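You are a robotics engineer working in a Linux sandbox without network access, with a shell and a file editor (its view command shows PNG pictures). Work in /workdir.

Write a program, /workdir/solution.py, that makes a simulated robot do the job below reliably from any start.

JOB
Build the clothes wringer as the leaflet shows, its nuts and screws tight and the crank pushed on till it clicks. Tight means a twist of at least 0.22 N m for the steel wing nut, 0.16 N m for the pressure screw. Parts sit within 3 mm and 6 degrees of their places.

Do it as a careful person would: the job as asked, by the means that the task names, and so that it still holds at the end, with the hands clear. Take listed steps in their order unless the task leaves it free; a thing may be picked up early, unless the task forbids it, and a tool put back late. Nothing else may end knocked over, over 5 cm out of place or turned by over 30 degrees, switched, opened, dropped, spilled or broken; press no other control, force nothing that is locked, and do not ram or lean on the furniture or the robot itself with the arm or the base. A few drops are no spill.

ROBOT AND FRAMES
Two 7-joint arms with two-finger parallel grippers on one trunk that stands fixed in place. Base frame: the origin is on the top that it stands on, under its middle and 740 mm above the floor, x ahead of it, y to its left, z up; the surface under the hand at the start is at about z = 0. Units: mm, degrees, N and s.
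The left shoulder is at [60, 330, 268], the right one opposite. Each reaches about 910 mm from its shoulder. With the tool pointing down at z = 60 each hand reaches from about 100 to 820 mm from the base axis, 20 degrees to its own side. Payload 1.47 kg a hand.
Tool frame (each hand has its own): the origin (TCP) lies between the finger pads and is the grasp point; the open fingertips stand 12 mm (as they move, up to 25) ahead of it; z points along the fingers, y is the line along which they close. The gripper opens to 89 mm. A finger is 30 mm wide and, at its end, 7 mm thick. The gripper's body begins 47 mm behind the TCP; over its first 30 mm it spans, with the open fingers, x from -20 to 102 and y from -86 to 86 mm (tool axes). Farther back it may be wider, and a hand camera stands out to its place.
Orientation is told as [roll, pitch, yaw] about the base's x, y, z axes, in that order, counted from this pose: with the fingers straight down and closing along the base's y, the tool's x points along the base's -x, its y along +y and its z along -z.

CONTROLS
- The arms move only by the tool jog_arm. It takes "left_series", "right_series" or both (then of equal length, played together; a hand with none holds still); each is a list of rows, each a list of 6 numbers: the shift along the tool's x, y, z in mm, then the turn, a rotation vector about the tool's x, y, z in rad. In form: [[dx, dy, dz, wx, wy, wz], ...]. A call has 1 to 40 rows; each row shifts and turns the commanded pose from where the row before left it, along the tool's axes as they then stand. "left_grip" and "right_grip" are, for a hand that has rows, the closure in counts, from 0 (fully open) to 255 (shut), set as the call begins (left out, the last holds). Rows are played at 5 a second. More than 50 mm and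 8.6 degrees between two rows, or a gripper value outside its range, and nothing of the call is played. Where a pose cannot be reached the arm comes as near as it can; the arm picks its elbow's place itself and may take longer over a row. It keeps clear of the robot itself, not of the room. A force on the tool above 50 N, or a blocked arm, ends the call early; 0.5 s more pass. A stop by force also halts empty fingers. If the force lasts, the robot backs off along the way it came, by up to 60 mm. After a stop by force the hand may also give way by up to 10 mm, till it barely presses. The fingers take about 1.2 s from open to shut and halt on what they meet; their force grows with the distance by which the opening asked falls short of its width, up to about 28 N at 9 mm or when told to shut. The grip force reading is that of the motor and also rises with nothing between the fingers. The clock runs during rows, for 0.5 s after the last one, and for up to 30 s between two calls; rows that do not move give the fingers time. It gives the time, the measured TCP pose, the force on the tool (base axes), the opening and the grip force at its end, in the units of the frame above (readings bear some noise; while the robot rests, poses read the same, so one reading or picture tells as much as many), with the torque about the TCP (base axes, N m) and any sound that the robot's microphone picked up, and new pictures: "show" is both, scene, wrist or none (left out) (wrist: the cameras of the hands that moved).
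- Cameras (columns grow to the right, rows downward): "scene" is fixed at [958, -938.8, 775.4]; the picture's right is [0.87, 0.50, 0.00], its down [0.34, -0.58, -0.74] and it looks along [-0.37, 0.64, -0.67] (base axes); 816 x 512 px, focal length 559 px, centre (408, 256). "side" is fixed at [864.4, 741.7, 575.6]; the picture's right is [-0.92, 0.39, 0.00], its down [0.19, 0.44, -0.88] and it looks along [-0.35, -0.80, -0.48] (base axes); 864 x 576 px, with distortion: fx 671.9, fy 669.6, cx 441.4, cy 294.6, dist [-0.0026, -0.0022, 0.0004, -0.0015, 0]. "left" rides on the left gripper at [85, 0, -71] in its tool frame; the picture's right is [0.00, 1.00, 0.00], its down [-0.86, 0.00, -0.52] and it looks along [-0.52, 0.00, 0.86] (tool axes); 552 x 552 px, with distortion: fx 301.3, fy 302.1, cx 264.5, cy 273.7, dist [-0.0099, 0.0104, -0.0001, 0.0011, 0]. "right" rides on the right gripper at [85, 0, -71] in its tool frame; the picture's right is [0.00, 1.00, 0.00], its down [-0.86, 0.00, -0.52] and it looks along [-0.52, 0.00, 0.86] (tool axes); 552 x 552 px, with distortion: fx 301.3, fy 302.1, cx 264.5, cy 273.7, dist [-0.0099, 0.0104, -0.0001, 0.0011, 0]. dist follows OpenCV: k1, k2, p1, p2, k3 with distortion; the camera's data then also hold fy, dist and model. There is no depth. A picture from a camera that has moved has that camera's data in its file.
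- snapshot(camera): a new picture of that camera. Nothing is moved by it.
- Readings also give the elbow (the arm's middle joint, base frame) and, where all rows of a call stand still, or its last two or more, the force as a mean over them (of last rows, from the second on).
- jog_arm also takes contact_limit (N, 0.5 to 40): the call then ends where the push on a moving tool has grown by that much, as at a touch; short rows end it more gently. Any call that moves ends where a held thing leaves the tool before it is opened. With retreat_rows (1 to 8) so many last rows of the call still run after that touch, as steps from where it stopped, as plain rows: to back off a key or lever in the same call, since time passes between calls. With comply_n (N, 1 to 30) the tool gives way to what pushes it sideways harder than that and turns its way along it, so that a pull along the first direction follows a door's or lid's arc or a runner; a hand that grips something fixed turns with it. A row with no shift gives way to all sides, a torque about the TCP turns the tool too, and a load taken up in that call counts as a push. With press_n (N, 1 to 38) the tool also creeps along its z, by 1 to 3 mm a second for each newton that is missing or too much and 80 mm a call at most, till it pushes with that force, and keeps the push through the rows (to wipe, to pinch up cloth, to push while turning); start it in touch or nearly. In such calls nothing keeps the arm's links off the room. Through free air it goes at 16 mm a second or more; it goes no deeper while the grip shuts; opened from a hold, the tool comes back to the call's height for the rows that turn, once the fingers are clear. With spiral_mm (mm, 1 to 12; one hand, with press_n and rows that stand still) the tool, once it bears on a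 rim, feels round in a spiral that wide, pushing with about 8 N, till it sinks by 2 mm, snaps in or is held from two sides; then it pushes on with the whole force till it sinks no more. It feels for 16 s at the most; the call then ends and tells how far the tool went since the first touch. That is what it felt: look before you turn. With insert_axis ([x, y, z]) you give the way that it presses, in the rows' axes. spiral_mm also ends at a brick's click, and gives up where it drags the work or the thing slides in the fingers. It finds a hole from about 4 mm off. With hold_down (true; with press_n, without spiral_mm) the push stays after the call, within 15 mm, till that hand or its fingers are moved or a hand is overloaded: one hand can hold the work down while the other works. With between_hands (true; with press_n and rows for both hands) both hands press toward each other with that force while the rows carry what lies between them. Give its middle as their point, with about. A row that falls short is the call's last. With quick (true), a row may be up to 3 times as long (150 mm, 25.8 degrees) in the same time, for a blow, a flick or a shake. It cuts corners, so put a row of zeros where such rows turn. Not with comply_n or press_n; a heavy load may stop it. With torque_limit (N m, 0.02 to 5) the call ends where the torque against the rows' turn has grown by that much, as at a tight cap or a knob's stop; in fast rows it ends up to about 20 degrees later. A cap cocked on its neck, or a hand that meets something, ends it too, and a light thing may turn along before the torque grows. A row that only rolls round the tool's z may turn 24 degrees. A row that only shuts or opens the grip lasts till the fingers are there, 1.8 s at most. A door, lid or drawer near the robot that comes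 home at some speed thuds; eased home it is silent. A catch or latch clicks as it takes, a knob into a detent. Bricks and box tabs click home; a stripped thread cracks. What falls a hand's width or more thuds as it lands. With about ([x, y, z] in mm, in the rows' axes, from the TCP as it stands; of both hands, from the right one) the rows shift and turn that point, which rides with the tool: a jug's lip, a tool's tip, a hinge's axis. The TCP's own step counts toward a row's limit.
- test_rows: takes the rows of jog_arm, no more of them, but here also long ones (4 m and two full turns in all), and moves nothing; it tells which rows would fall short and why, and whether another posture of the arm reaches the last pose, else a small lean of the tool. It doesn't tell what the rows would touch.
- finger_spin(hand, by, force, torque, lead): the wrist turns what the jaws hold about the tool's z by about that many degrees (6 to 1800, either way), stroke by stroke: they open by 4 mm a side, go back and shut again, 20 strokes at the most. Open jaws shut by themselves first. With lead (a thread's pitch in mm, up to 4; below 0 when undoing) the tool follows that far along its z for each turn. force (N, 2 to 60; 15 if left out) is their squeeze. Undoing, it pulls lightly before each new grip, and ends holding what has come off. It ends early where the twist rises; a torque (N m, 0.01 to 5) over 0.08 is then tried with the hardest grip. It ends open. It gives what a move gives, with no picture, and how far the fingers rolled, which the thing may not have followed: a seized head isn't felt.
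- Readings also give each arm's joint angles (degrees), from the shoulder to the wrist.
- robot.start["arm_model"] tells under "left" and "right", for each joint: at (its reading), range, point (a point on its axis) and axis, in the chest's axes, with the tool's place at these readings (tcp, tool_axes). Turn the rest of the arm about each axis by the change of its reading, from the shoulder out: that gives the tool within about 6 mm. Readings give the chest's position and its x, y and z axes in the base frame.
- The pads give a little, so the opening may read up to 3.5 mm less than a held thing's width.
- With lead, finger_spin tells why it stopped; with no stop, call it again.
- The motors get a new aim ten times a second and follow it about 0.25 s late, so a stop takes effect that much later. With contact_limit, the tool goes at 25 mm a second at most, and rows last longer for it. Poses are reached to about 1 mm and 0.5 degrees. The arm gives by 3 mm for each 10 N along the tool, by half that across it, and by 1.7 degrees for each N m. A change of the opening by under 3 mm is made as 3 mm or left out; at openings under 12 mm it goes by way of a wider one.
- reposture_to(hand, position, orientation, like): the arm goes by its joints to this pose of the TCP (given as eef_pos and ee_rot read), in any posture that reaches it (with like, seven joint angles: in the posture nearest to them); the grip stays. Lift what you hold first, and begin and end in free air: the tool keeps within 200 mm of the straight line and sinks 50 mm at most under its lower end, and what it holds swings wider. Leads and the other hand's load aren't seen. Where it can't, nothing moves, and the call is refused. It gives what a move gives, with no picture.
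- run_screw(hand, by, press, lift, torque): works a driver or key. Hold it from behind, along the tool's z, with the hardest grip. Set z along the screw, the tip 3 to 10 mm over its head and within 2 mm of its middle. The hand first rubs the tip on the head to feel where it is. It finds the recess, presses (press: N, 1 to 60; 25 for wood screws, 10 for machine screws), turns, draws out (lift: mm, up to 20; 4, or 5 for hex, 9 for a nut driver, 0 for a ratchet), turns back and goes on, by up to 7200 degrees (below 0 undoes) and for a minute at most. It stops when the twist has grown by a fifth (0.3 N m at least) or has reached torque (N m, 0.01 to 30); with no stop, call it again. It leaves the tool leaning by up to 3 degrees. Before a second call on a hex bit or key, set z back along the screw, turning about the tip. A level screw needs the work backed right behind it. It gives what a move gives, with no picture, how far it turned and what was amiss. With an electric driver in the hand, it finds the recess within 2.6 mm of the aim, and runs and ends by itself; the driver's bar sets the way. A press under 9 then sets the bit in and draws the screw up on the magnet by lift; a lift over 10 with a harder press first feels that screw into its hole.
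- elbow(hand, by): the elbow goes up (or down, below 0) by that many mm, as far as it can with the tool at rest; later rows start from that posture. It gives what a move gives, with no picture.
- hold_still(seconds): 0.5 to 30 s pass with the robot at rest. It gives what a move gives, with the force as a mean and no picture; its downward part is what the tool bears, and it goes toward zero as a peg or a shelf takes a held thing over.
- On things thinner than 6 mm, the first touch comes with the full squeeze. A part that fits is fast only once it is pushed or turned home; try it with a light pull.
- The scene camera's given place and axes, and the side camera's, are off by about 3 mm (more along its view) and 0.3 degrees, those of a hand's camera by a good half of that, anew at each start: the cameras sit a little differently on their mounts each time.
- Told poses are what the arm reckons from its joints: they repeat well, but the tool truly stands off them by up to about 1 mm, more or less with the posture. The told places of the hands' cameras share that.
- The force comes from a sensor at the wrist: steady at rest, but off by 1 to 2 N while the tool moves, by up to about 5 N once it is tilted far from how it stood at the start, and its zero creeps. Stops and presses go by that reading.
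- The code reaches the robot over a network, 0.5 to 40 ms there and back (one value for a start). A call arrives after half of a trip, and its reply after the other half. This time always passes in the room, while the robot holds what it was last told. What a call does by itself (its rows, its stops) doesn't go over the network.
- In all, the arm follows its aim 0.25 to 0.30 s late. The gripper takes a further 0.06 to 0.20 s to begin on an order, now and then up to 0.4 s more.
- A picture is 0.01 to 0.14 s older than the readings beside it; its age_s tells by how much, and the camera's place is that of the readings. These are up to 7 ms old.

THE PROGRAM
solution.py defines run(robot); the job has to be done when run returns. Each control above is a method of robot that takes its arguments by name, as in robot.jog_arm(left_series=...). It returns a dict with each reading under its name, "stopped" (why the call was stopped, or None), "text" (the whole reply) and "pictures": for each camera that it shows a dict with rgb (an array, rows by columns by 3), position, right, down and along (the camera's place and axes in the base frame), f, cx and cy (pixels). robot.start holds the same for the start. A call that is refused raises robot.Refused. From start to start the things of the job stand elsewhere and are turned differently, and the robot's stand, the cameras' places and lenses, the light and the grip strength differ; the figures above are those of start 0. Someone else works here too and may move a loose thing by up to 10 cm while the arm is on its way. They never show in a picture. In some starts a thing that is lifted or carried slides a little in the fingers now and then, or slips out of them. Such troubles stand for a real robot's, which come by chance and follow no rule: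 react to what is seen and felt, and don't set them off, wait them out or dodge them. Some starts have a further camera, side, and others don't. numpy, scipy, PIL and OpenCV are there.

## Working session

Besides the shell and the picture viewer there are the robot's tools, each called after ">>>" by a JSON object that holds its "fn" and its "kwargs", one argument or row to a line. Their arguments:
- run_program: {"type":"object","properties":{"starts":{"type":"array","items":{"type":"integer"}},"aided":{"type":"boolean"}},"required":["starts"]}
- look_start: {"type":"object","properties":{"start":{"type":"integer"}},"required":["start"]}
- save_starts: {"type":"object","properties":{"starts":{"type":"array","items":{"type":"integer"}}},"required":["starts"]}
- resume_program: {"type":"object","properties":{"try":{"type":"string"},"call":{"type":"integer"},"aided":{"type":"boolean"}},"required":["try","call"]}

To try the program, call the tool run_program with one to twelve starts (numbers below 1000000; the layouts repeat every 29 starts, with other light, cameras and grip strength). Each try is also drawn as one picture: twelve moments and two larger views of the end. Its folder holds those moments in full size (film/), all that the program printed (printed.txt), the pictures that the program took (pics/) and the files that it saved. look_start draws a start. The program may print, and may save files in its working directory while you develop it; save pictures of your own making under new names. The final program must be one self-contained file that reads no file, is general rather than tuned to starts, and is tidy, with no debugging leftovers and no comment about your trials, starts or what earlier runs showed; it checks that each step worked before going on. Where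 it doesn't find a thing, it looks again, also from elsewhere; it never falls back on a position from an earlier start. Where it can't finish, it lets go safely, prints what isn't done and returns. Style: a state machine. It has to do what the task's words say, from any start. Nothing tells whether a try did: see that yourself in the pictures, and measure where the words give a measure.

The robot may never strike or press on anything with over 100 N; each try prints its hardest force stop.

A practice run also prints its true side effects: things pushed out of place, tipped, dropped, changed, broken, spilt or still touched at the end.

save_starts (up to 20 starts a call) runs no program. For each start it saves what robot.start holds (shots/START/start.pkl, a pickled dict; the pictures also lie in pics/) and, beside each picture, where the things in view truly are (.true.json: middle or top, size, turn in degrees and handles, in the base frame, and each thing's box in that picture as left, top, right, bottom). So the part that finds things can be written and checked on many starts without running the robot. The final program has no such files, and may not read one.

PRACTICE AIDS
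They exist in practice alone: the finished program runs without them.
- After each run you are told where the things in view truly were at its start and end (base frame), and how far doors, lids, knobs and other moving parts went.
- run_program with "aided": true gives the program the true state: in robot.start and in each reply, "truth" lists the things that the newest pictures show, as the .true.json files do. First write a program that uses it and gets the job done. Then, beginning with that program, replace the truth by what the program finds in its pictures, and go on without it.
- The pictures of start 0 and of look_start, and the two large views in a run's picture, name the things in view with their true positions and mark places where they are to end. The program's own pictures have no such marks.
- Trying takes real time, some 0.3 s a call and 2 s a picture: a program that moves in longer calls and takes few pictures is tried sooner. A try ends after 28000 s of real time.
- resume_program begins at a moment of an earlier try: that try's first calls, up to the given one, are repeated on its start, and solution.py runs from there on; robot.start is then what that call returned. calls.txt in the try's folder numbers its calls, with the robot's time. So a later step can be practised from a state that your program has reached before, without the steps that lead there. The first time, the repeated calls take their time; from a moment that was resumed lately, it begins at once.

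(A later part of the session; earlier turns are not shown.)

```bash
cd /workdir/runs; grep -vE 'CONTACT|^    fit' 012_start10/log.txt | cut -c1-190 | awk '/choose: top beam/{f=1} f' | sed -E 's/ want \[[^]]*\]//; s/array//g; s/ +/ /g' | awk '/choose: left wing/{exit} 1' | head -130
```

```text
[26 t=63 r=213] choose: top beam 
[26 t=63 r=213] approach: top beam ('right', ([-20. , 0. , 16.93]), np.float64(0.0), 68.0, 0.0, True, 0)
 TRUTH beam in frame [356.7 -54.3 22.1] yaw -179.0 tilt 0 minus mine [ 0.6 0.9 -2.8] frame err [0.3 1.1] 87.6
[30 t=72 r=246] take: top beam 
[33 t=78 r=268] carry: top beam (54.1, ([-0.1 , -0.3 , -1.8 , 0.04, 0.05, -0.01]))
 t88 h 28.5/28.4 off [ 0.2 0.4 -0.5] F [-0.2 0.3 0.2] T [0.01 0. 0. ] 
 t89 h 26.9/27.2 off [0.1 0.2 0.5] F [-0.1 -0. 0. ] T [0.06 0. 0. ] 
 t90 h 26.1/26.0 off [-0. 0.5 0.5] F [-0.1 -0. 0.2] T [0.02 0.01 0. ] 
[41 t=90 r=321] insert: top beam 
 STOP t92 h 24.8/25.2 off [-0.1 0.2 -0.5] F [ 0.1 0.6 -0. ] T [-0.04 0.01 -0. ] 
 t93 h 24.5/23.6 off [ 0. -0.2 -0.5] F [-0.5 1.2 3.5] T [ 0.03 -0.09 0.01] 
[43 t=93 r=332] try_beside: top beam 
 t94 h 27.6/29.0 off [ 0.1 -0.2 -0.5] F [-0.1 0.1 -0.1] T [ 0.03 0.02 -0.01] 
 t96 h 28.2/28.9 off [-1.3 0.3 -0.5] F [-0.1 0.1 -0.1] T [0.03 0.02 0. ] 
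 t97 h 26.5/27.7 off [-1.3 0. -0.5] F [-0.1 0.2 -0.1] T [-0.03 -0.02 -0. ] 
 t98 h 25.3/26.5 off [-0.8 0.9 0.5] F [-0.1 0.4 0. ] T [-0.02 -0.02 -0. ] 
[48 t=98 r=353] insert: top beam 
 STOP t99 h 24.5/24.6 off [-1.1 0.5 -0.1] F [-0.1 0.5 0.2] T [-0.04 -0.01 -0. ] 
 t100 h 23.3/23.3 off [-1.2 0.5 0.1] F [-0.3 1.3 3. ] T [0.05 0.27 0.03] 
[50 t=100 r=364] try_beside: top beam 
 t102 h 27.5/27.8 off [-0.9 -0.1 -0.1] F [-0.3 0.4 0.1] T [-0.03 -0.03 -0.01] 
 t103 h 27.6/27.7 off [-0.9 -0.2 -0.1] F [-0.3 0.4 0. ] T [-0.05 -0.04 -0.01] 
 t104 h 26.1/26.5 off [-0.6 1.1 -1.1] F [-0.4 0.4 -0. ] T [-0.03 -0.06 0. ] 
 t106 h 24.8/25.3 off [-0.7 1.2 -0.1] F [-0.1 0.5 -0. ] T [-0.04 -0.01 0.01] 
[54 t=106 r=383] insert: top beam 
 STOP t107 h 24.3/24.7 off [-1.5 0.9 -0.1] F [-0.1 0.4 1. ] T [-0. 0.01 -0.02] 
 t108 h 24.3/23.1 off [-1.1 -0.2 0.1] F [-0.7 1.5 4. ] T [-0. 0.09 0.1 ] 
[56 t=108 r=392] try_beside: top beam 
 t109 h 28.6/28.8 off [-0.9 -0.4 -0.1] F [-0.1 0.6 0.1] T [-0.03 0.01 -0. ] 
 t111 h 28.3/28.7 off [-1.3 0.5 -0.1] F [-0. 0.7 0.1] T [-0.06 0.03 -0. ] 
 t112 h 26.7/27.5 off [-0.3 0.8 -0.1] F [-0.1 0.7 0.2] T [-0.05 -0. -0. ] 
 t113 h 26.4/26.3 off [-2.1 1.3 -0.1] F [-0.1 0.5 0.1] T [-0.01 -0.03 -0.01] 
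[60 t=113 r=411] insert: top beam 
 t115 h 19.8/20.3 off [-0.7 1.3 -0.1] F [-0.3 0.5 0.1] T [-0.04 -0.07 0. ] 
 t117 h 4.4/4.8 off [-0.6 1.4 -0.3] F [-0.3 0.8 0.2] T [-0.1 -0.04 -0.01] 
 STOP t119 h 0.6/0.6 off [-1.1 1.2 -0.3] F [-0.2 1.2 1.9] T [-0.14 0.05 -0.07] 
 t120 h 0.6/-0.6 off [-1.1 1.4 -0.1] F [0.9 3.3 3.7] T [-0.02 -0.03 -0.24] 
[64 t=120 r=442] let_go: top beam 
[66 t=124 r=453] check: top beam 
 TRUTH beam in frame [ -0.3 -1.1 191.2] yaw -92.0 tilt 0 minus mine [ 1.1 -0.4 -0.8] frame err [0.3 1.1] 87.6
[67 t=124 r=455] choose: right wing nut 
[67 t=124 r=455] approach: right wing nut ('right', ([ 0. , 0. , 36.98]), 0.0, 17.5, 0.0, True, 0)
 TRUTH nut in frame [-100.7 -220.7 13.1] yaw 90.0 tilt 0 minus mine [-0.1 1.3 9. ] frame err [0.3 1.1] 87.6
[71 t=129 r=473] take: right wing nut 
[74 t=134 r=492] carry: right wing nut (3.9, ([-0.7 , -0.6 , -0.3 , 0.07, -0.09, -0.01]))
 t141 h 13.2/12.4 off [0.2 0.2 0. ] F [ 0. -0. 0.1] T [ 0.02 -0.01 0. ] 
 t142 h 12.0/11.2 off [0.3 0.4 0. ] F [-0. 0.1 -0.1] T [ 0.04 -0.02 0. ] 
 t143 h 9.9/10.0 off [-0.8 0. 0. ] F [0.1 0.1 0.1] T [ 0.02 -0. 0. ] 
[81 t=143 r=535] insert: right wing nut 
 STOP t145 h 7.9/7.9 off [ 0.6 -0.8 0. ] F [0. 0. 0.6] T [ 0.03 -0. 0. ] 
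 t146 h 7.9/6.7 off [ 0.5 -1. 0. ] F [0.2 0.1 2.6] T [0.05 0.01 0. ] 
[83 t=146 r=550] thread: right wing nut 
 t150 h 5.9/6.4 off [ 0. 1.3 -0. ] F [-1.1 5.7 3.6] T [ 0.19 -0.02 0.04] spin 86 w 3.9
 t153 h 5.6/6.1 off [ 0.1 0.5 -0. ] F [-0.6 -0.3 0.5] T [ 0.03 -0.25 0.01] spin 171 w 3.9
 t156 h 5.4/5.7 off [-0.8 0.4 0. ] F [-2.7 -0.6 -0.2] T [-0. 0.01 0.04] spin 257 w 3.9
 t158 h 5.4/7.6 off [-0.8 0.4 0. ] F [-3.8 -2.5 -4.1] T [-0.04 0.05 0.05] spin 257 w 3.9
 t159 h 5.4/5.4 off [-0.8 0.4 0. ] F [-2.8 -0.7 -0.3] T [0.01 0.02 0.04] spin 257 w 3.9
[88 t=159 r=627] tighten: right wing nut 
 t162 h 5.4/5.4 off [ 0.3 1. -0. ] F [-0.3 -0.3 0.2] T [ 0.08 -0.05 0.01] spin 77 w 46.0
 TRUE [(([ 1.4, 0.1, 13.9]), -139.0, 0)]
 t169 h 4.7/4.9 off [-0.2 0.8 0. ] F [-0.2 0.3 0.3] T [ 0.03 -0.03 -0.01] spin 257 w 3.9
 t173 h 4.8/4.9 off [ 0.1 1. -0. ] F [-0.1 0.3 0.1] T [-0.02 -0.01 0.01] spin 77 w 46.0
 t180 h 4.2/4.4 off [-0.2 0.7 0. ] F [-0.4 0.4 0.2] T [-0.02 -0.09 0. ] spin 257 w 3.9
 t183 h 4.9/4.4 off [-0.4 0.6 -0. ] F [-0.3 0.2 0.3] T [-0.01 -0.05 0. ] spin 77 w 46.0
 t190 h 4.1/3.9 off [-0.2 0.8 0. ] F [0.1 0.3 0.1] T [-0.02 -0.06 0. ] spin 257 w 3.9
 t194 h 3.7/3.9 off [-1.3 0.8 -0. ] F [-0.3 0.1 0.3] T [ 0.03 -0.06 -0.01] spin 77 w 46.0
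 TRUE [(([ 1.4, 0.1, 12.9]), 41.0, 0)]
 t201 h 3.0/3.4 off [-0. 0.6 0. ] F [3. 1.8 0.7] T [-0.01 -0.09 0.04] spin 257 w 3.9
 t204 h 3.2/3.4 off [-0.6 0.7 -0. ] F [-0.2 0.3 0.2] T [-0.02 -0.04 0.01] spin 77 w 46.0
 t211 h 2.7/2.9 off [-0.4 0.6 0. ] F [-0.4 0.6 0.1] T [-0.06 0.02 -0.02] spin 257 w 3.9
 t214 h 3.0/2.9 off [ 0.3 1. -0. ] F [-0.2 0.6 0. ] T [-0.04 -0.04 -0. ] spin 77 w 46.0
 t221 h 2.2/2.4 off [-0.1 0.4 0. ] F [-0.2 -2.7 -0.1] T [-0.11 -0.03 0.04] spin 257 w 3.9
 t224 h 2.3/2.4 off [ 0.2 1.1 -0. ] F [-0.3 0.5 -0.3] T [-0.05 -0.05 -0. ] spin 77 w 46.0
 TRUE [(([ 1.4, 0.1, 10.9]), -140.0, 0)]
 t231 h 1.5/1.9 off [-0.2 0.4 0. ] F [-0.4 0.2 0.1] T [-0.02 -0.04 -0.02] spin 257 w 3.9
 t234 h 1.9/1.9 off [ 0.7 0.6 -0. ] F [0.1 0.4 0. ] T [-0.03 0. 0.02] spin 77 w 46.0
 t242 h 1.3/1.4 off [-0.4 0.9 0. ] F [-3.3 -0.3 0. ] T [0.01 0. 0.04] spin 257 w 3.9
 t245 h 1.0/1.4 off [-0.1 0.8 -0. ] F [ 0. 0. -0.4] T [ 0.01 -0. 0. ] spin 77 w 46.0
 t251 h 0.6/0.9 off [-0.1 0.6 0. ] F [0.5 3.6 0.6] T [-0.04 -0.05 0.04] spin 257 w 3.9
 t254 h 0.7/0.9 off [-1. 0.8 -0. ] F [-0.2 0.4 0.1] T [-0.02 -0.02 -0.01] spin 77 w 46.0
 TRUE [(([1.4, 0.1, 9.9]), 40.0, 0)]
 t262 h 0.5/0.4 off [-0.1 0.1 0. ] F [0.6 0.7 0.2] T [-0.24 -0.07 -0. ] spin 257 w 3.9
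 t265 h 0.5/0.4 off [-1.1 1.9 -0. ] F [ 0.2 0.5 -0.3] T [-0.05 0.03 0.01] spin 77 w 46.0
 #125 jog_arm stopped in row 14 (right hand): the torque grew by the amount asked; the commanded pose is now the measured one []
 STOP t271 h -0.0/-0.0 off [0.8 0.1 0. ] F [1.8 0.5 0.2] T [ 0.1 0.11 -0.12] spin 257 w 3.9
 t272 h -0.0/-0.1 off [0.7 0. 0. ] F [5. 2.2 1.4] T [ 0.02 -0.17 0.13] spin 228 w 3.9
 t274 h -0.0/-0.1 off [0.8 0.1 0. ] F [ 2.6 -1.7 -0. ] T [-0.11 -0.14 0.17] spin 230 w 3.9
 t275 h -0.0/-0.1 off [ 0.6 -0. 0. ] F [ 3. -4.3 -0.2] T [-0.05 -0.02 0.17] spin 232 w 3.9
 t276 h -0.0/-0.1 off [ 0.6 -0.1 0. ] F [ 0.6 -5. 0. ] T [-0.32 -0.18 0.1 ] spin 234 w 3.9
 #130 jog_arm stopped in row 4 (right hand): the torque grew by the amount asked; the commanded pose is now the measured one []
 STOP t278 h -0.0/-0.0 off [ 0.3 -0.2 0. ] F [1.3 0.1 0.1] T [-0.18 -0.04 -0.3 ] spin 257 w 3.9
 t279 h -0.0/-0.1 off [ 0.2 -0.1 0. ] F [-0.1 -4.9 0.1] T [-0.21 -0.08 0.22] spin 246 w 3.9
 t280 h -0.0/-0.1 off [ 0.2 -0.2 0. ] F [-2.5 -2.8 0.2] T [-0.04 0.03 0.26] spin 248 w 4.4
 t282 h -0.0/-0.1 off [ 0.1 -0.1 0. ] F [-3.1 2.4 0.2] T [0.06 0.03 0.35] spin 250 w 4.4
[133 t=282 r=1251] let_go: right wing nut 
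[135 t=285 r=1261] check: right wing nut 
 TRUTH nut in frame [-117.4 20. 208.9] yaw 49.0 tilt 0 minus mine [0. 0.7 8.8] frame err [0.3 1.1] 87.6
```

```bash
cd /workdir/runs; grep -vE 'CONTACT|^    fit' 012_start23/log.txt | cut -c1-190 | awk '/choose: top beam/{f=1} f' | sed -E 's/ want \[[^]]*\]//; s/array//g; s/ +/ /g' | awk '/^\[.*insert/{ins=1} /^\[.*(try_beside|carry)/{ins=0} /^\[|TRUTH|Setback|#/{print; next} ins' | grep -v 'try_beside\|insert:' | head -150
```

```text
[26 t=63 r=221] choose: top beam 
[26 t=63 r=221] approach: top beam ('left', ([-20. , 0. , 16.93]), np.float64(0.0), 68.0, 0.0, True, 0)
 TRUTH beam in frame [333.7 -36.8 19.5] yaw 2.0 tilt 4 minus mine [-1. -0.2 -2.7] frame err [-0. -0.1] 88.8
[31 t=74 r=257] take: top beam 
[34 t=79 r=276] carry: top beam (54.1, ([ 0.1 , 0.3 , -1.6 , -0.05, 0.07, 0. ]))
 t93 h 20.2/20.0 off [ 0.5 -0.5 -0.5] F [ 0.2 -1.8 0.3] T [-0.04 0.01 0.03] 
 t95 h 4.7/4.5 off [ 0.5 -0.8 -0.3] F [ 0.3 -1.8 0.3] T [ 0. -0.07 -0.22] 
 STOP t97 h 1.5/1.5 off [ 0.6 -0.4 -0.5] F [ 2.1 -0.6 -0.5] T [-0.01 0.02 0.01] 
 t98 h 1.4/0.3 off [ 0.6 -0.5 -0.5] F [ 2.9 -1. 0.2] T [-0.04 -0.02 0.06] 
 STOP t99 h 1.2/0.3 off [ 0.5 -0.5 -0.5] F [ 3.5 -0.9 -0.5] T [ 0.01 0.05 -0.01] 
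 t100 h 1.1/0.0 off [ 0.5 -0.4 -0.5] F [ 1.1 -3.2 1.4] T [-0. 0.05 0.05] 
 STOP t101 h 1.1/-0.1 off [ 0.5 -0.4 -0.5] F [ 2. -0.5 -0.6] T [-0.02 0.02 -0.01] 
 t103 h 1.2/-0.1 off [ 0.5 -0.7 -0.5] F [ 2.5 0.7 -0.1] T [-0. 0.03 0. ] 
 STOP t104 h 1.1/-0.1 off [ 0.5 -0.7 -0.5] F [ 1.1 -0.2 -0.2] T [-0.02 -0. 0. ] 
 t105 h 1.0/-0.1 off [ 0.5 -0.5 -0.5] F [ 0.3 0. -0.3] T [-0.01 -0.06 -0. ] 
 STOP t106 h 1.1/-0.1 off [ 0.5 -0.6 -0.5] F [-0.2 -0. 0.1] T [-0.02 -0.08 -0. ] 
 t107 h 1.2/-0.1 off [ 0.9 -2. -0.5] F [-0.1 0.2 0.5] T [-0.01 -0.12 0.01] 
 STOP t109 h 1.0/-0.1 off [ 0.7 -0.6 -0.5] F [-0. -0. 0.1] T [-0.01 -0.09 -0. ] 
 t110 h 1.0/-0.2 off [ 0.9 -0.4 -0.5] F [-0.4 -2.5 1.3] T [ 0. -0.1 0.03] 
 STOP t111 h 0.9/-0.5 off [ 0.8 -0.4 -0.5] F [-1. -1.8 4.1] T [ 0.05 0.09 -0.06] 
 t112 h 1.1/-0.3 off [ 0.6 -0.4 -0.5] F [ 2.4 -0.5 -0.1] T [-0.03 -0.09 -0.01] 
 STOP t114 h 1.0/-0.3 off [ 0.6 -0.4 -0.5] F [ 0.8 -0.2 1.7] T [-0.08 -0.04 -0.03] 
 t115 h 1.4/-0.2 off [ 1.1 -0.9 -0.5] F [-0.1 0.2 0.5] T [-0.05 -0.05 0.01] 
 STOP t116 h 1.4/-0.2 off [ 1. -1.4 -0.5] F [-0.3 0.2 0.7] T [-0.04 -0.1 0.01] 
 t117 h 1.5/0.2 off [ 1.1 -1.7 -0.5] F [-0.1 0.2 0.2] T [-0.04 -0.07 0.01] 
 STOP t119 h 1.3/0.2 off [ 0.5 -0.9 -0.5] F [-0.3 -0. 0.4] T [-0.02 -0.15 -0.01] 
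 t120 h 1.1/0.1 off [ 0.5 -0.8 -0.5] F [-0.4 -0.1 0.6] T [ 0. -0.19 -0.01] 
 STOP t121 h 1.3/0.1 off [ 0.7 -0.8 -0.5] F [-0.3 -0. 0.3] T [ 0. -0.13 0.01] 
 t122 h 1.1/0.1 off [ 0.8 -0.7 -0.5] F [-0.3 -0.1 0.8] T [-0.01 -0.16 -0. ] 
 STOP t123 h 1.3/0.1 off [ 1.7 -1.1 -0.5] F [-0.2 -0.1 0.4] T [ 0.01 -0.1 -0. ] 
 t125 h 1.1/0.1 off [ 1.8 -0.9 -0.5] F [-0.1 -0.2 0.8] T [ 0.01 -0.15 0.01] 
 STOP t126 h 1.1/0.1 off [ 0.9 -1.5 -0.5] F [-0.1 -0.1 0.6] T [ 0. -0.18 -0.01] 
 t127 h 1.2/-0.1 off [ 0.4 -2.3 -0.5] F [2.2 0. 0.6] T [ 0.02 -0.09 -0.01] 
 STOP t128 h 1.1/-0.1 off [ 0.5 -0.8 -0.5] F [0.9 0.1 0. ] T [ 0. -0.16 -0. ] 
 t129 h 0.9/-0.1 off [ 2. -0.6 -0.5] F [-1.5 -3.8 1.6] T [ 0. -0.15 0.06] 
 STOP t130 h 0.9/-0.6 off [ 1.1 -0.5 -0.5] F [ 0.3 -0.9 0.9] T [ 0.02 -0.23 -0.05] 
 t132 h 1.5/-0.3 off [ 0.5 -1. -0.5] F [ 2.2 -0. -0.3] T [-0.01 -0.11 0.02] 
 STOP t133 h 1.2/-0.3 off [ 0.7 -1. -0.5] F [-0.1 -0.1 0.6] T [ 0.01 -0.09 0.01] 
 t134 h 1.4/0.0 off [ 1.8 -2. -1. ] F [-0.1 0.5 -0.1] T [ 0.04 -0.01 0.15] 
 STOP t136 h 0.9/0.0 off [ 1.9 -2. -1. ] F [-0.5 -0.3 0.8] T [ 0.04 -0.33 -0.02] 
 t137 h 1.1/-0.3 off [ 1. -1.2 0.1] F [-0.1 -0.3 1.2] T [-0.04 -0.21 -0.01] 
 STOP t138 h 1.2/-0.3 off [ 0.8 -1.2 0.1] F [ 0.1 -0.2 0.2] T [ 0.02 -0.03 0.01] 
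 t139 h 1.3/0.0 off [ 1. -1.2 0.1] F [-0.1 -0.1 -0. ] T [ 0.01 -0.05 0.02] 
 STOP t140 h 1.1/0.0 off [ 1.2 -2. -0.5] F [ 0. 0.4 -0.3] T [-0.01 -0.03 -0.03] 
 t142 h 1.0/-0.1 off [ 1.1 -1.9 -0.3] F [-0.2 0.2 0.7] T [-0.06 -0.15 -0.02] 
 STOP t143 h 1.1/-0.1 off [ 1.1 -2. -0.3] F [ 0. 0.3 -0.3] T [ 0. -0.06 -0.02] 
 t144 h 0.9/-0.1 off [ 1.8 -1.3 -0.3] F [-0.2 -0.1 0.4] T [ 0.06 -0.04 0.06] 
 STOP t145 h 1.2/-0.1 off [ 0.9 -2.1 -0.3] F [-0.2 -0. 0.1] T [-0.01 -0.09 -0. ] 
 t147 h 1.0/-0.0 off [ 1.1 -2.1 -0.3] F [-0.3 0.1 0.4] T [-0.03 -0.15 -0.01] 
 STOP t148 h 1.2/-0.0 off [ 0.4 -1.7 -0.3] F [-0.3 -0.1 0.2] T [-0.01 -0.1 -0.01] 
 t149 h 0.9/-0.0 off [ 1.2 -0.7 -0.3] F [-0.4 -0.5 1.1] T [ 0. -0.16 -0.04] 
 STOP t150 h 0.9/-0.3 off [ 1. -1.4 0.3] F [-0.4 -0.2 -0.1] T [-0.01 -0.1 -0.03] 
 t151 h 0.8/-0.3 off [ 0.6 -1.8 -0.1] F [0.2 1.2 0.2] T [ 0.02 -0.06 -0.12] 
 STOP t152 h 0.6/-0.3 off [ 1.9 -1.6 0.1] F [-0.4 0.3 0.1] T [ 0.04 -0.09 -0.03] 
 t154 h 0.5/-0.6 off [ 2.3 -1. -0.8] F [-1.2 -0.4 1.3] T [0.06 0.12 0.08] 
 STOP t155 h 1.0/-0.6 off [ 1.3 -1.3 0.3] F [-0. -0.2 -0.2] T [ 0.02 -0.04 -0. ] 
 t156 h 1.2/-0.2 off [ 0.4 -2.2 -0.5] F [ 2.3 1. -1. ] T [-0.01 -0.15 -0.14] 
 STOP t157 h 0.9/-0.2 off [ 0.5 -1.3 0.1] F [ 0.7 -0.1 -0.7] T [-0.01 -0.05 -0.01] 
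 t158 h 0.7/-0.3 off [ 2.4 -0.5 -0.5] F [-0.7 -2.2 1.2] T [-0.01 -0.13 -0.11] 
 STOP t160 h 0.8/-0.5 off [ 0.7 -0.5 -0.5] F [-0.2 -0.2 0.1] T [ 0. -0.09 -0.02] 
 t161 h 0.8/-0.4 off [ 0.7 -2.3 -0.8] F [2.3 1.2 0.1] T [-0.01 -0.11 0.2 ] 
 STOP t162 h 1.0/-0.4 off [ 0.9 -1.4 -0.8] F [0. 0.1 0.3] T [-0.01 -0.1 0.01] 
 t163 h 0.9/-0.2 off [ 2.2 -1. -0.1] F [-1.4 -1. 0.7] T [ 0.04 0. -0.05] 
 STOP t165 h 0.7/-0.2 off [ 2. -1.3 0.3] F [-0.2 -0.5 2.5] T [0.04 0.11 0.05] 
 t166 h 0.8/-0.5 off [ 0.6 -1.5 0.3] F [0. 0.4 1.1] T [ 0.02 -0.07 -0.03] 
 STOP t167 h 0.7/-0.5 off [ 1.4 -2.2 -0.5] F [-0.1 -0.1 -0.1] T [ 0. -0.07 0.01] 
 t168 h 0.6/-0.5 off [ 2.1 -1.2 -1.4] F [-2. -0.2 1.1] T [ 0. -0.21 0.02] 
 STOP t169 h 0.7/-0.5 off [ 2.2 -1.5 -1.2] F [-0.9 -0.2 -0.4] T [-0.03 -0. 0.07] 
 t170 h 0.4/-0.5 off [ 1.8 -2.3 -0.5] F [0.2 0.9 0.8] T [-0.06 -0.05 -0.12] 
 STOP t171 h 0.4/-0.5 off [ 1.3 -2.1 -0.3] F [-0.1 0.4 -0.1] T [-0.03 -0.07 -0.03] 
 t173 h 0.4/-0.8 off [ 0.9 -0.7 -0.3] F [ 0.1 -0.4 0.9] T [-0.03 -0.19 -0.07] 
 STOP t174 h 0.5/-0.8 off [ 1.1 -1. -0.8] F [0.1 0.1 0. ] T [-0.01 -0.01 -0. ] 
 t175 h 0.4/-0.7 off [ 1.4 -2. -0.8] F [0. 0. 0.5] T [ 0. -0.09 0.01] 
 STOP t176 h 0.6/-0.7 off [ 1.5 -1.8 -0.8] F [-0.2 0.2 0.3] T [-0.03 -0.09 0.01] 
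 t177 h 0.4/-0.6 off [ 1.5 -1.8 -0.8] F [-0.1 -0. 0.6] T [ 0.01 -0.1 -0. ] 
 STOP t178 h 0.7/-0.6 off [ 1.3 -1.1 -0.8] F [-0.3 0.3 -0.2] T [-0.05 -0.07 0.01] 
 t180 h 0.8/-0.5 off [ 1.6 -1.2 -0.8] F [-0. 0.2 -0.3] T [-0.03 -0.05 0.01] 
 STOP t181 h 0.7/-0.5 off [ 1.5 -0.8 -0.8] F [-0.2 -0. 0.3] T [-0.01 -0.1 0.01] 
 t182 h 0.5/-0.5 off [ 1.6 -0.8 -0.8] F [-0. -0.2 0.3] T [ 0.01 -0.11 0.01] 
 STOP t184 h 0.8/-0.5 off [ 1.1 -1.6 -0.8] F [-0. -0.1 0.6] T [ 0.02 -0.09 -0. ] 
 t185 h 0.8/-0.4 off [ 0.5 -2.4 -0.5] F [ 0.5 0.6 -0.1] T [-0.01 -0.03 0.05] 
 STOP t186 h 0.6/-0.5 off [ 2. -2.2 -0.8] F [-0.4 0.1 0. ] T [-0.01 -0.11 0.02] 
 t187 h 0.3/-0.6 off [ 2.5 -0.8 -0.5] F [-1.5 -0.4 1.7] T [0.04 0.06 0.03] 
Setback: the part sticks on its way in
[120 t=187 r=760] recover: top beam 
 t191 h 30.2/29.4 off [ 1.2 -1.9 -0.8] F [-0.1 -0.1 -0.4] T [-0.03 -0.04 0.01] 
[123 t=193 r=781] carry: top beam (54.1, ([-0.4 , 0.4 , -1.7 , -0.02, -0.06, 0.01]))
 STOP t204 h 25.4/26.0 off [-0.6 0.2 -0.2] F [ 0.3 -0.5 0.6] T [ 0.03 0.01 -0.01] 
 t205 h 25.3/24.2 off [-0.4 0.5 0.2] F [ 2.1 -0.2 2.7] T [ 0.15 0.17 -0.12] 
 STOP t212 h 22.8/22.5 off [1. 0.1 0.6] F [-0.2 -0.3 0.2] T [ 0.04 -0.03 -0.01] 
 t213 h 22.3/21.6 off [1.6 0.5 0.6] F [-0.2 -0.1 0.7] T [-0.04 -0.11 -0. ] 
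 t214 h 21.6/19.6 off [0.6 0.2 0.8] F [-0.1 -0.3 1.8] T [-0.02 -0.32 -0.01] 
 STOP t216 h 10.9/10.6 off [ 0.5 -1.6 0.2] F [ 3. -0.3 0.5] T [ 0.06 -0.1 -0.1 ] 
 t217 h 10.5/9.7 off [ 0.4 -2. -0.5] F [2.7 0.3 0.7] T [ 0.06 -0.07 -0.12] 
 t218 h 6.5/4.2 off [ 0.5 -0.8 -0.1] F [ 0.9 -2.6 4.4] T [ 0.06 0.28 -0.2 ] 
 t225 h 6.6/4.0 off [ 0.6 -0.6 -0.7] F [ 1.5 -1.6 3.7] T [0.05 0.17 0.19] 
 t231 h 5.7/4.1 off [ 0.9 -0.6 -0.5] F [-0.1 -1. 1.7] T [ 0.06 0.08 -0.11] 
 STOP t233 h 1.1/1.1 off [ 0.3 -1.4 -1.1] F [ 0. -0.2 0.7] T [ 0.02 -0.14 -0. ] 
 t234 h 1.0/-0.1 off [ 0.4 -1.3 -1.1] F [0.4 0.2 3.4] T [-0.09 0.17 -0.01] 
[156 t=234 r=952] let_go: top beam 
[158 t=237 r=963] check: top beam 
 TRUTH beam in frame [ 0.6 1.1 190.7] yaw -92.0 tilt 0 minus mine [-1.1 0.6 -1.2] frame err [-0. -0.1] 88.8
[159 t=237 r=965] choose: right wing nut 
[159 t=237 r=965] approach: right wing nut ('right', ([ 0. , 0. , 36.98]), 0.0, 17.5, 0.0, True, 0)
 TRUTH nut in frame [-110.2 -230.3 13.9] yaw 89.0 tilt 0 minus mine [ 0.1 -0.1 8.9] frame err [-0. -0.1] 88.8
[166 t=250 r=1007] take: right wing nut 
[169 t=255 r=1028] carry: right wing nut (4.1, ([ 0.3 , -0.2 , -0.1 , 0.01, 0.05, -0.02]))
 STOP t266 h 6.5/6.6 off [-0. 0.6 -0. ] F [1.8 2.1 1.7] T [ 0.02 -0.03 -0.02] 
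 t267 h 6.5/5.3 off [-0. 0.6 -0. ] F [1.8 2.1 1.7] T [ 0.04 -0.05 -0.03] 
 STOP t268 h 6.5/5.3 off [ 0. 0.6 -0. ] F [0. 0.4 0.6] T [-0.01 -0.03 -0.02] 
 t269 h 6.5/5.3 off [-0.1 0.6 -0. ] F [0.5 2.9 1.3] T [ 0.02 -0.02 -0.01] 
 STOP t271 h 6.5/5.3 off [ 0. 0.6 -0. ] F [-0.1 0.3 0.6] T [ 0.03 -0.03 -0.02] 
 t272 h 6.5/5.3 off [ 0. 0.6 -0. ] F [-0. 0.3 0.6] T [ 0. -0.02 -0.02] 
 STOP t273 h 6.5/5.3 off [ 0. 0.6 -0. ] F [-0.5 0.4 0.6] T [-0.01 -0.02 -0.01] 
 t274 h 6.5/5.3 off [ 0. 0.7 -0. ] F [-2.6 2.4 0.5] T [0.03 0.01 0.01] 
 STOP t275 h 6.6/5.3 off [ 0. 0.6 -0. ] F [-0.7 -0. 0.7] T [ 0. 0.01 -0.02] 
 t277 h 6.6/5.4 off [ 0. 0.6 -0. ] F [-0.4 -0. 0.5] T [ 0.01 0.01 -0.02] 
 STOP t278 h 6.6/5.4 off [ 0. 0.6 -0. ] F [-0.2 0. 0.8] T [-0.02 -0.01 -0.02] 
 t279 h 6.6/5.4 off [ 0. 0.6 -0. ] F [-0.1 0.1 0.6] T [-0.01 -0.01 -0.02] 
 STOP t280 h 6.6/5.4 off [ 0. 0.6 -0. ] F [-0.1 0.2 0.8] T [-0.03 -0.01 -0.01] 
 t282 h 6.6/5.4 off [ 0. 0.6 -0. ] F [-0. 0.1 0.6] T [-0.01 -0.01 -0.02] 
 STOP t283 h 6.6/5.4 off [ 0. 0.6 -0. ] F [-0.1 -0. 0.7] T [-0.02 0.01 -0.02] 
 t284 h 6.6/5.4 off [ 0. 0.6 -0. ] F [-0. 0.1 0.6] T [-0.02 -0.01 -0.02] 
 STOP t285 h 6.5/5.4 off [-0. 0.7 -0. ] F [ 0.2 -0.2 0.6] T [-0.04 -0.01 0. ] 
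 t286 h 6.5/5.3 off [-0. 0.7 -0. ] F [ 2.3 -2.2 0.6] T [-0.06 -0.02 -0.03] 
 STOP t287 h 6.5/5.3 off [-0. 0.7 -0. ] F [ 0.1 -0. 0.7] T [-0.05 0.01 0. ] 
 t289 h 6.5/5.3 off [ 0. 0.6 -0. ] F [-0. 0.1 0.6] T [-0.02 0.01 0. ] 
 STOP t290 h 6.5/5.3 off [ 0. 0.6 -0. ] F [-0. 0.3 0.7] T [-0.05 0. 0. ] 
 t291 h 6.5/5.3 off [ 0. 0.6 -0. ] F [-0.1 0.1 0.6] T [-0.03 0.01 0. ] 
 STOP t292 h 6.5/5.3 off [ 0. 0.6 -0. ] F [0. 0. 0.8] T [-0.02 0.02 0. ] 
 t294 h 6.5/5.3 off [ 0. 0.6 -0. ] F [-0. 0.2 0.6] T [-0.05 -0.01 0. ] 
 STOP t295 h 6.5/5.3 off [ 0. 0.6 -0. ] F [-0.5 0.1 0.8] T [-0.04 0. 0. ] 
 t296 h 6.6/5.3 off [-0.1 0.6 -0. ] F [-3.1 -0.4 -0. ] T [-0.05 0.01 0.01] 
 STOP t297 h 6.5/5.3 off [ 0. 0.6 -0. ] F [-0.3 0.2 0.8] T [-0.02 0.01 0. ] 
 t298 h 6.5/5.3 off [-0.1 0.6 -0. ] F [0.3 3. 1.4] T [0.01 0.03 0.01] 
 STOP t299 h 6.5/5.3 off [ 0. 0.6 -0. ] F [-0.1 0.3 0.8] T [-0.04 0.01 -0.01] 
 t300 h 6.5/5.3 off [-0.1 0.7 -0. ] F [2.3 0.7 1.3] T [-0.01 -0.01 -0.02] 
 STOP t302 h 6.5/5.3 off [-0. 0.7 -0. ] F [ 0.2 -0.5 0.8] T [-0.07 0.03 0. ] 
 t303 h 6.5/5.3 off [-0. 0.7 -0. ] F [-0.3 -2.9 0. ] T [-0.1 -0.01 -0.02] 
 STOP t304 h 6.5/5.3 off [-0. 0.7 -0. ] F [ 0.1 -0.5 0.8] T [-0.07 0.03 -0.01] 
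 t305 h 6.5/5.3 off [-0. 0.7 -0. ] F [ 0. -0.2 0.7] T [-0.04 -0. 0. ] 
 STOP t306 h 6.5/5.3 off [-0. 0.7 -0. ] F [0. 0. 0.9] T [-0.05 0.02 -0.01] 
 t308 h 6.5/5.3 off [-0. 0.7 -0. ] F [0.1 0.2 0.7] T [-0.05 0. -0.01] 
 STOP t309 h 6.5/5.3 off [-0. 0.7 -0. ] F [-0. 0.1 0.9] T [-0.03 0.02 -0.01] 
 t310 h 6.5/5.3 off [ 0. 0.6 -0. ] F [-0. 0.3 0.7] T [-0.04 0.01 -0.01] 
 STOP t311 h 6.5/5.3 off [-0. 0.7 -0. ] F [0. 0.2 0.9] T [-0.04 0.01 -0.01] 
 t313 h 6.5/5.3 off [ 0. 0.6 -0. ] F [-0. 0.2 0.7] T [-0.04 -0.01 -0.02] 
 STOP t314 h 6.5/5.3 off [ 0. 0.6 -0. ] F [-0.1 0.3 0.8] T [-0.03 -0.01 -0.01] 
 t315 h 6.5/5.3 off [-0.1 0.6 -0. ] F [0.5 3. 1.4] T [-0.01 0. 0.01] 
 STOP t316 h 6.5/5.3 off [ 0. 0.6 -0. ] F [-0.1 0.3 0.7] T [-0.03 0.01 -0.01] 
```

```bash
cd /workdir/runs; grep -vE 'CONTACT|^    fit' 012_start15/log.txt | cut -c1-190 | awk '/check: top beam/{f=1} f' | sed -E 's/ want \[[^]]*\]//; s/array//g; s/ +/ /g' | awk '/^\[.*(insert|thread|tighten)/{ins=1} /^\[.*(try_beside|carry)/{ins=0} /^\[|TRUTH|Setback|#/{print; next} ins' | grep -v 'try_beside\|insert:\|w 46.0' | head -110
```

```text
[143 t=214 r=881] check: top beam 
 TRUTH beam in frame [ -0.2 -0.7 191.1] yaw -82.0 tilt 0 minus mine [ 0.8 -0.1 -0.9] frame err [0. 1.3] 97.6
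[144 t=214 r=883] choose: right pressure screw 
[144 t=214 r=883] approach: right pressure screw ('right', ([ 0. , 0. , 60.7]), 0.0, 21.4, 0.0, True, 0)
 TRUTH screw in frame [-133.1 -137.6 28.1] yaw 90.0 tilt 0 minus mine [ 0.1 -59.5 24.5] frame err [0. 1.3] 97.6
[148 t=218 r=897] take: right pressure screw 
[151 t=224 r=916] carry: right pressure screw (8.0, ([ 0.1 , 0.4 , -0.2 , -0.08, 0.03, 0.01]))
 t234 h 20.7/21.0 off [ 0.3 -0.7 -0. ] F [ 0.1 -0. 0.2] T [ 0.03 -0.01 0. ] 
 t236 h 12.0/12.5 off [-0. 0.4 -0. ] F [ 0.3 -0.1 0.1] T [ 0.03 -0.01 0.01] 
 STOP t239 h 5.5/5.6 off [ 0.4 0.5 -0. ] F [-0.2 0.6 1.1] T [-0.03 -0.24 0.05] 
 t240 h 5.5/4.3 off [ 0.4 0.5 -0. ] F [-0.3 0.6 2.9] T [ 0.02 -0.24 0.03] 
[162 t=240 r=987] thread: right pressure screw 
 t244 h 5.2/3.9 off [ 0.6 -1. -0. ] F [ 2.3 -1.9 3. ] T [ 0.03 -0.01 0.04] spin 86 w 8.0
 t247 h 5.0/3.5 off [ 0.4 -0.7 -0. ] F [ 1.7 -4.6 2.4] T [-0.06 -0.06 0.05] spin 172 w 8.0
 t250 h 4.3/3.1 off [-1. 0.7 0. ] F [-2. -1.1 3.1] T [ 0.06 -0.05 0.04] spin 258 w 8.0
 t252 h 5.7/6.5 off [ 0.4 -0.4 0. ] F [-1.6 1. -1.7] T [0.08 0.13 0.02] spin 258 w 8.0
 t253 h 6.0/7.3 off [ 0.2 -0.5 0. ] F [-1.1 1.2 -1.4] T [0.12 0.09 0.04] spin 258 w 8.0
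 t261 h 7.4/7.3 off [-0.6 0.2 0. ] F [1.3 2.9 0.5] T [ 0.14 -0.03 0.01] spin 0 w 8.0
 t262 h 5.5/4.3 off [-0.5 0.1 0. ] F [1.9 4.9 3.1] T [ 0.18 -0.1 0. ] spin 0 w 8.0
Setback: the right pressure screw has slid in the fingers
[171 t=263 r=1107] recover: right pressure screw 
[174 t=268 r=1130] carry: right pressure screw (8.0, ([ 0.1 , 0.4 , -0.3 , -0.08, 0.02, 0. ]))
 t277 h 21.1/21.0 off [-0.4 -0.4 -0. ] F [-0. 0.1 0.1] T [-0.02 0.02 -0. ] 
 t279 h 12.6/12.5 off [ 0.4 0.3 -0. ] F [0. 0.1 0.1] T [-0.01 0.04 -0. ] 
 STOP t281 h 5.2/5.2 off [ 0.4 -0.5 -0. ] F [0.1 0.5 1.3] T [-0.07 -0.16 0.01] 
 t282 h 5.2/4.0 off [ 0.3 -0.5 -0. ] F [-0.3 0.5 2.8] T [-0.01 -0.17 0. ] 
[185 t=282 r=1197] thread: right pressure screw 
 t286 h 4.8/3.6 off [-0.6 0.4 -0. ] F [0.6 0.4 3.6] T [-0.05 0.03 0.03] spin 86 w 8.0
 t289 h 4.7/3.2 off [ 0.3 1. -0. ] F [-0.2 1.3 4.9] T [-0.07 -0.27 0.02] spin 172 w 8.0
 t293 h 4.4/2.8 off [ 0.1 -0.2 0. ] F [0.1 3.1 4.3] T [-0.07 0.07 0.03] spin 258 w 8.0
 t294 h 6.2/6.6 off [0.2 0.7 0. ] F [ 0. 0.2 -1.4] T [ 0.01 0.13 -0.01] spin 258 w 8.0
 t295 h 6.6/7.4 off [0.2 0.7 0. ] F [ 0. 0.2 -1.4] T [ 0. 0.14 -0. ] spin 258 w 8.0
 t303 h 7.5/7.4 off [ 0. -0.2 -0. ] F [ 0.2 -0. -0.1] T [-0.04 0.04 -0. ] spin 0 w 8.0
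 t304 h 5.4/4.4 off [-0.1 -0.1 -0. ] F [0.2 0.2 2.6] T [-0.03 -0. -0.01] spin 0 w 8.0
Setback: the right pressure screw has slid in the fingers
[194 t=305 r=1318] recover: right pressure screw 
[197 t=310 r=1336] carry: right pressure screw (8.0, ([-0.1 , 0.3 , -0.1 , -0.05, 0. , 0.01]))
 t319 h 20.5/21.0 off [ 0.6 0.1 -0. ] F [ 0.1 -0.1 0.4] T [ 0.08 0.02 -0.01] 
 t321 h 12.7/12.5 off [ 0.1 -0.4 -0. ] F [ 0.3 -0.3 0.2] T [ 0.02 0.02 -0. ] 
 STOP t323 h 7.8/7.8 off [-0.6 0.7 -0. ] F [0.3 0. 0.4] T [ 0. 0.02 -0. ] 
 t324 h 7.0/6.6 off [-0.8 0.5 -0. ] F [ 0.1 -0.1 0.3] T [ 0.01 0.02 -0.01] 
 STOP t325 h 6.4/6.1 off [-0.2 0. -0. ] F [-0.8 0. 1.1] T [ 0.03 -0.08 -0.01] 
 t326 h 6.4/5.2 off [-0.2 0. -0. ] F [-2.5 1.9 2.6] T [ 0.07 -0.12 0.02] 
[210 t=326 r=1410] thread: right pressure screw 
 t330 h 5.9/4.8 off [ 1.2 1.5 -0. ] F [0.8 6.3 4.7] T [0.03 0.05 0.03] spin 85 w 8.0
 t333 h 5.5/4.4 off [ 2.5 0.2 -0. ] F [4.6 2.3 2.4] T [ 0.02 -0.17 0.03] spin 170 w 8.0
 t337 h 5.4/4.0 off [ 1.1 -2.3 0. ] F [ 5.7 -5.4 1.9] T [-0.03 0.01 0.03] spin 254 w 8.0
 t338 h 5.9/7.6 off [ 1.6 -1.6 0. ] F [ 1.9 -8.8 -5.8] T [-0.31 0.06 0.03] spin 254 w 8.0
 t339 h 5.9/5.4 off [ 1.7 -1.6 0. ] F [ 2.9 -6.9 -1.5] T [-0.2 0. 0.03] spin 254 w 8.0
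[215 t=339 r=1462] tighten: right pressure screw 
 #216 jog_arm stopped in row 2 (right hand): the torque grew by the amount asked; the commanded pose is now the measured one []
 STOP t340 h 7.3/7.3 off [ 1.9 -4. 0. ] F [0.5 0.1 2.2] T [ 0.18 0.2 -0.03] spin 261 w 8.0
 t341 h 6.1/5.9 off [ 1. -1.3 0. ] F [ 3.7 -6.2 1.4] T [-0.46 -0.17 0.01] spin 256 w 8.0
 t345 h 4.9/5.9 off [-0.2 2.8 -0. ] F [0. 0.3 0.5] T [-0.03 0.04 -0.02] spin 76 w 45.8
 TRUE [(([-133.4, -82.1, -146.8]), 90.0, 0)]
 t351 h 4.9/5.2 off [ 1.4 -1.8 0. ] F [ 0.1 -7.9 0.5] T [-0.29 0.06 0.04] spin 258 w 8.0
 t354 h 4.6/5.2 off [ 1.9 0.8 -0. ] F [-0.1 0.1 0.4] T [-0.02 0.01 -0. ] spin 78 w 45.8
 t360 h 4.2/4.6 off [ 1.9 -0.7 0. ] F [0.4 0.6 0.5] T [ 0.03 0.18 -0.02] spin 258 w 8.0
 t363 h 3.4/4.6 off [ 2.3 -1.7 -0. ] F [0.2 0.2 0.5] T [-0.02 0.05 -0.01] spin 78 w 45.8
 t369 h 3.8/4.0 off [ 1.1 -0.7 0. ] F [-0.9 3. 2.2] T [0.03 0.04 0.02] spin 258 w 8.0
 t372 h 3.5/4.0 off [ 2.7 -1.3 -0. ] F [0.1 0.2 0.3] T [-0.02 0.03 -0. ] spin 78 w 45.8
 TRUE [(([-133.4, -82.1, -146.8]), 90.0, 0)]
 t378 h 2.9/3.4 off [ 1.3 -0.6 0. ] F [-1.5 2.6 0.9] T [0.12 0.06 0.03] spin 257 w 8.0
 t382 h 2.9/3.4 off [ 2. -1.2 -0. ] F [0.2 0.4 0.3] T [-0.04 0.05 -0. ] spin 77 w 45.8
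 t389 h 2.0/2.7 off [ 1.9 -0.9 0. ] F [ 0.2 -0. 0.4] T [ 0. 0.05 -0.02] spin 257 w 8.0
 t392 h 2.1/2.7 off [ 2.1 -1.3 -0. ] F [ 0.3 0.2 -0. ] T [-0. 0.06 -0. ] spin 77 w 45.8
 t399 h 1.6/2.1 off [ 1.1 -0.7 0. ] F [-0.1 0.8 0.4] T [ 0.02 0.04 -0.03] spin 258 w 8.0
 t402 h 1.3/2.1 off [ 1.8 -1.5 -0. ] F [0.2 0.4 0.5] T [-0.04 0.06 -0. ] spin 78 w 45.8
 TRUE [(([-133.4, -82.1, -146.8]), 90.0, 0)]
 t409 h 0.8/1.5 off [ 1.9 -0.1 0. ] F [-0.3 0.5 0.5] T [ 0. 0.02 -0.02] spin 258 w 8.0
 t412 h 0.9/1.5 off [ 1.3 -1.9 -0. ] F [0.1 0.3 0.5] T [-0.03 0.05 -0. ] spin 78 w 45.8
 t419 h -0.2/0.9 off [ 1.3 -0.2 0. ] F [-0.9 2.4 0.8] T [ 0.14 0.18 -0.01] spin 258 w 8.0
 t423 h 0.7/0.9 off [ 2.1 -1. -0. ] F [ 0.3 -0.2 0.3] T [ 0.02 0.06 -0. ] spin 78 w 45.8
 t428 h -0.3/0.2 off [ 1.8 -0.8 0. ] F [-0.3 0.2 0.5] T [-0.01 0.03 -0.02] spin 258 w 8.0
 t432 h -0.4/0.2 off [ 1.6 -0.4 -0. ] F [-0.2 0.2 0.5] T [-0.02 0. -0.01] spin 78 w 45.8
 TRUE [(([-133.4, -82.1, -146.8]), 90.0, 0)]
 t438 h -1.0/-0.4 off [ 1.5 -0.5 0. ] F [0.4 0.3 0.6] T [-0.06 0.01 -0. ] spin 258 w 8.0
 t442 h -0.9/-0.4 off [ 1.6 -0.8 -0. ] F [0.1 0.2 0.7] T [-0.02 0.04 -0. ] spin 78 w 45.8
 #254 jog_arm stopped in row 8 (right hand): the torque grew by the amount asked; the commanded pose is now the measured one []
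 STOP t446 h -1.1/-1.1 off [ 1.1 -0.5 -0. ] F [-0. 0.1 0.6] T [-0.06 0.03 -0.15] spin 258 w 8.0
 t447 h -1.1/-1.0 off [ 1.5 -0.2 -0. ] F [-1. 0.1 0.7] T [-0.13 0.05 0.14] spin 163 w 8.0
 t448 h -1.2/-1.0 off [ 1.3 -0.2 -0. ] F [-0.9 0.2 0.5] T [-0.07 0.06 0.15] spin 165 w 8.0
 t450 h -1.1/-1.0 off [ 1.3 -0.3 -0. ] F [-2.1 2.8 1.2] T [-0.01 0.02 0.2 ] spin 167 w 8.0
 t451 h -1.1/-1.0 off [ 1.3 -0.4 -0. ] F [-0.7 1. 0.7] T [-0.08 0.01 0.19] spin 169 w 8.0
 t452 h -1.2/-1.0 off [ 1.3 -0.3 -0. ] F [-0.3 0.9 0.6] T [-0.04 0.02 0.23] spin 171 w 8.0
 t454 h -1.2/-1.0 off [ 1.4 -0.1 -0. ] F [-2.6 0.5 0.5] T [-0.04 0.03 0.25] spin 173 w 8.0
[260 t=454 r=1916] let_go: right pressure screw 
[262 t=457 r=1926] check: right pressure screw 
 TRUTH screw in frame [-133.1 -137.6 28.1] yaw 90.0 tilt 0 minus mine [ 146.1 -56.6 -147. ] frame err [0. 1.3] 97.6
[263 t=457 r=1927] choose: left pressure screw 
[263 t=457 r=1927] approach: left pressure screw ('right', ([ 0. , 0. , 60.7]), 0.0, 21.4, 0.0, True, 0)
 TRUTH screw in frame [-133.1 -137.6 28.1] yaw 90.0 tilt 0 minus mine [-0.1 0.4 24.4] frame err [0. 1.3] 97.6
[267 t=464 r=1950] take: left pressure screw 
[270 t=469 r=1969] carry: left pressure screw (8.0, ([-0.3 , 0.1 , 0.1 , -0.02, -0.02, 0. ]))
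 STOP t481 h 23.9/23.9 off [0.2 0.2 0. ] F [-0.1 0. 1.1] T [ 0.01 0. -0.01] 
 t482 h 23.9/22.7 off [0.2 0.3 0. ] F [0.3 0.4 3. ] T [ 0.03 -0.01 -0.01] 
 t489 h 21.3/20.9 off [-1.5 -0.7 0. ] F [-0. 0.1 0.1] T [-0. -0.02 -0.01] 
 t491 h 12.6/12.4 off [-0.7 -0.3 0. ] F [-0. 0.1 0.1] T [-0.01 -0.01 0. ] 
 STOP t493 h 6.7/6.7 off [-1.3 -0. 0. ] F [0. 0.2 1.3] T [-0.02 -0.08 0.01] 
 t494 h 6.6/5.5 off [-1.3 -0.1 0. ] F [0. 0.4 3. ] T [-0.01 -0.14 0.02] 
[288 t=494 r=2086] thread: left pressure screw 
 t498 h 6.2/5.0 off [ 0.6 0.7 -0. ] F [7.1 4.8 6.3] T [-0.18 -0.2 0.01] spin 91 w 8.0
 t502 h 5.8/4.6 off [ 1.5 -0.2 0. ] F [ 5.2 -0.7 4.4] T [-0.09 -0.14 0.02] spin 181 w 8.0
 t505 h 5.6/4.2 off [-0.1 -1.6 0. ] F [ 0.9 -4.5 2.5] T [ 0.05 -0.02 0.02] spin 272 w 8.0
 t507 h 6.4/7.8 off [-0. -1.7 0. ] F [-2.1 -8. -2.1] T [-0.18 0.06 -0.01] spin 272 w 8.0
 t508 h 7.5/8.6 off [-0. -1.7 0. ] F [-2.1 -7.8 -2.6] T [-0.29 0.07 -0.02] spin 272 w 8.0
 t516 h 8.2/8.6 off [-1.4 1.5 0. ] F [-2.2 -2.9 -2.8] T [-0.16 0.05 -0.04] spin 0 w 8.0
 t517 h 7.0/5.6 off [-1.5 1.4 0. ] F [-1.3 -2.5 0.6] T [-0.06 0.09 -0.02] spin 0 w 8.0
 STOP t524 h 6.3/6.2 off [-1.2 -0.7 0. ] F [-0.9 0.6 0.6] T [ 0.05 -0.08 -0.01] spin 0 w 8.0
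 t525 h 6.2/5.1 off [-1.3 -0.7 0. ] F [-0.4 0.6 2.7] T [ 0.09 -0.15 -0.02] spin 0 w 8.0
```

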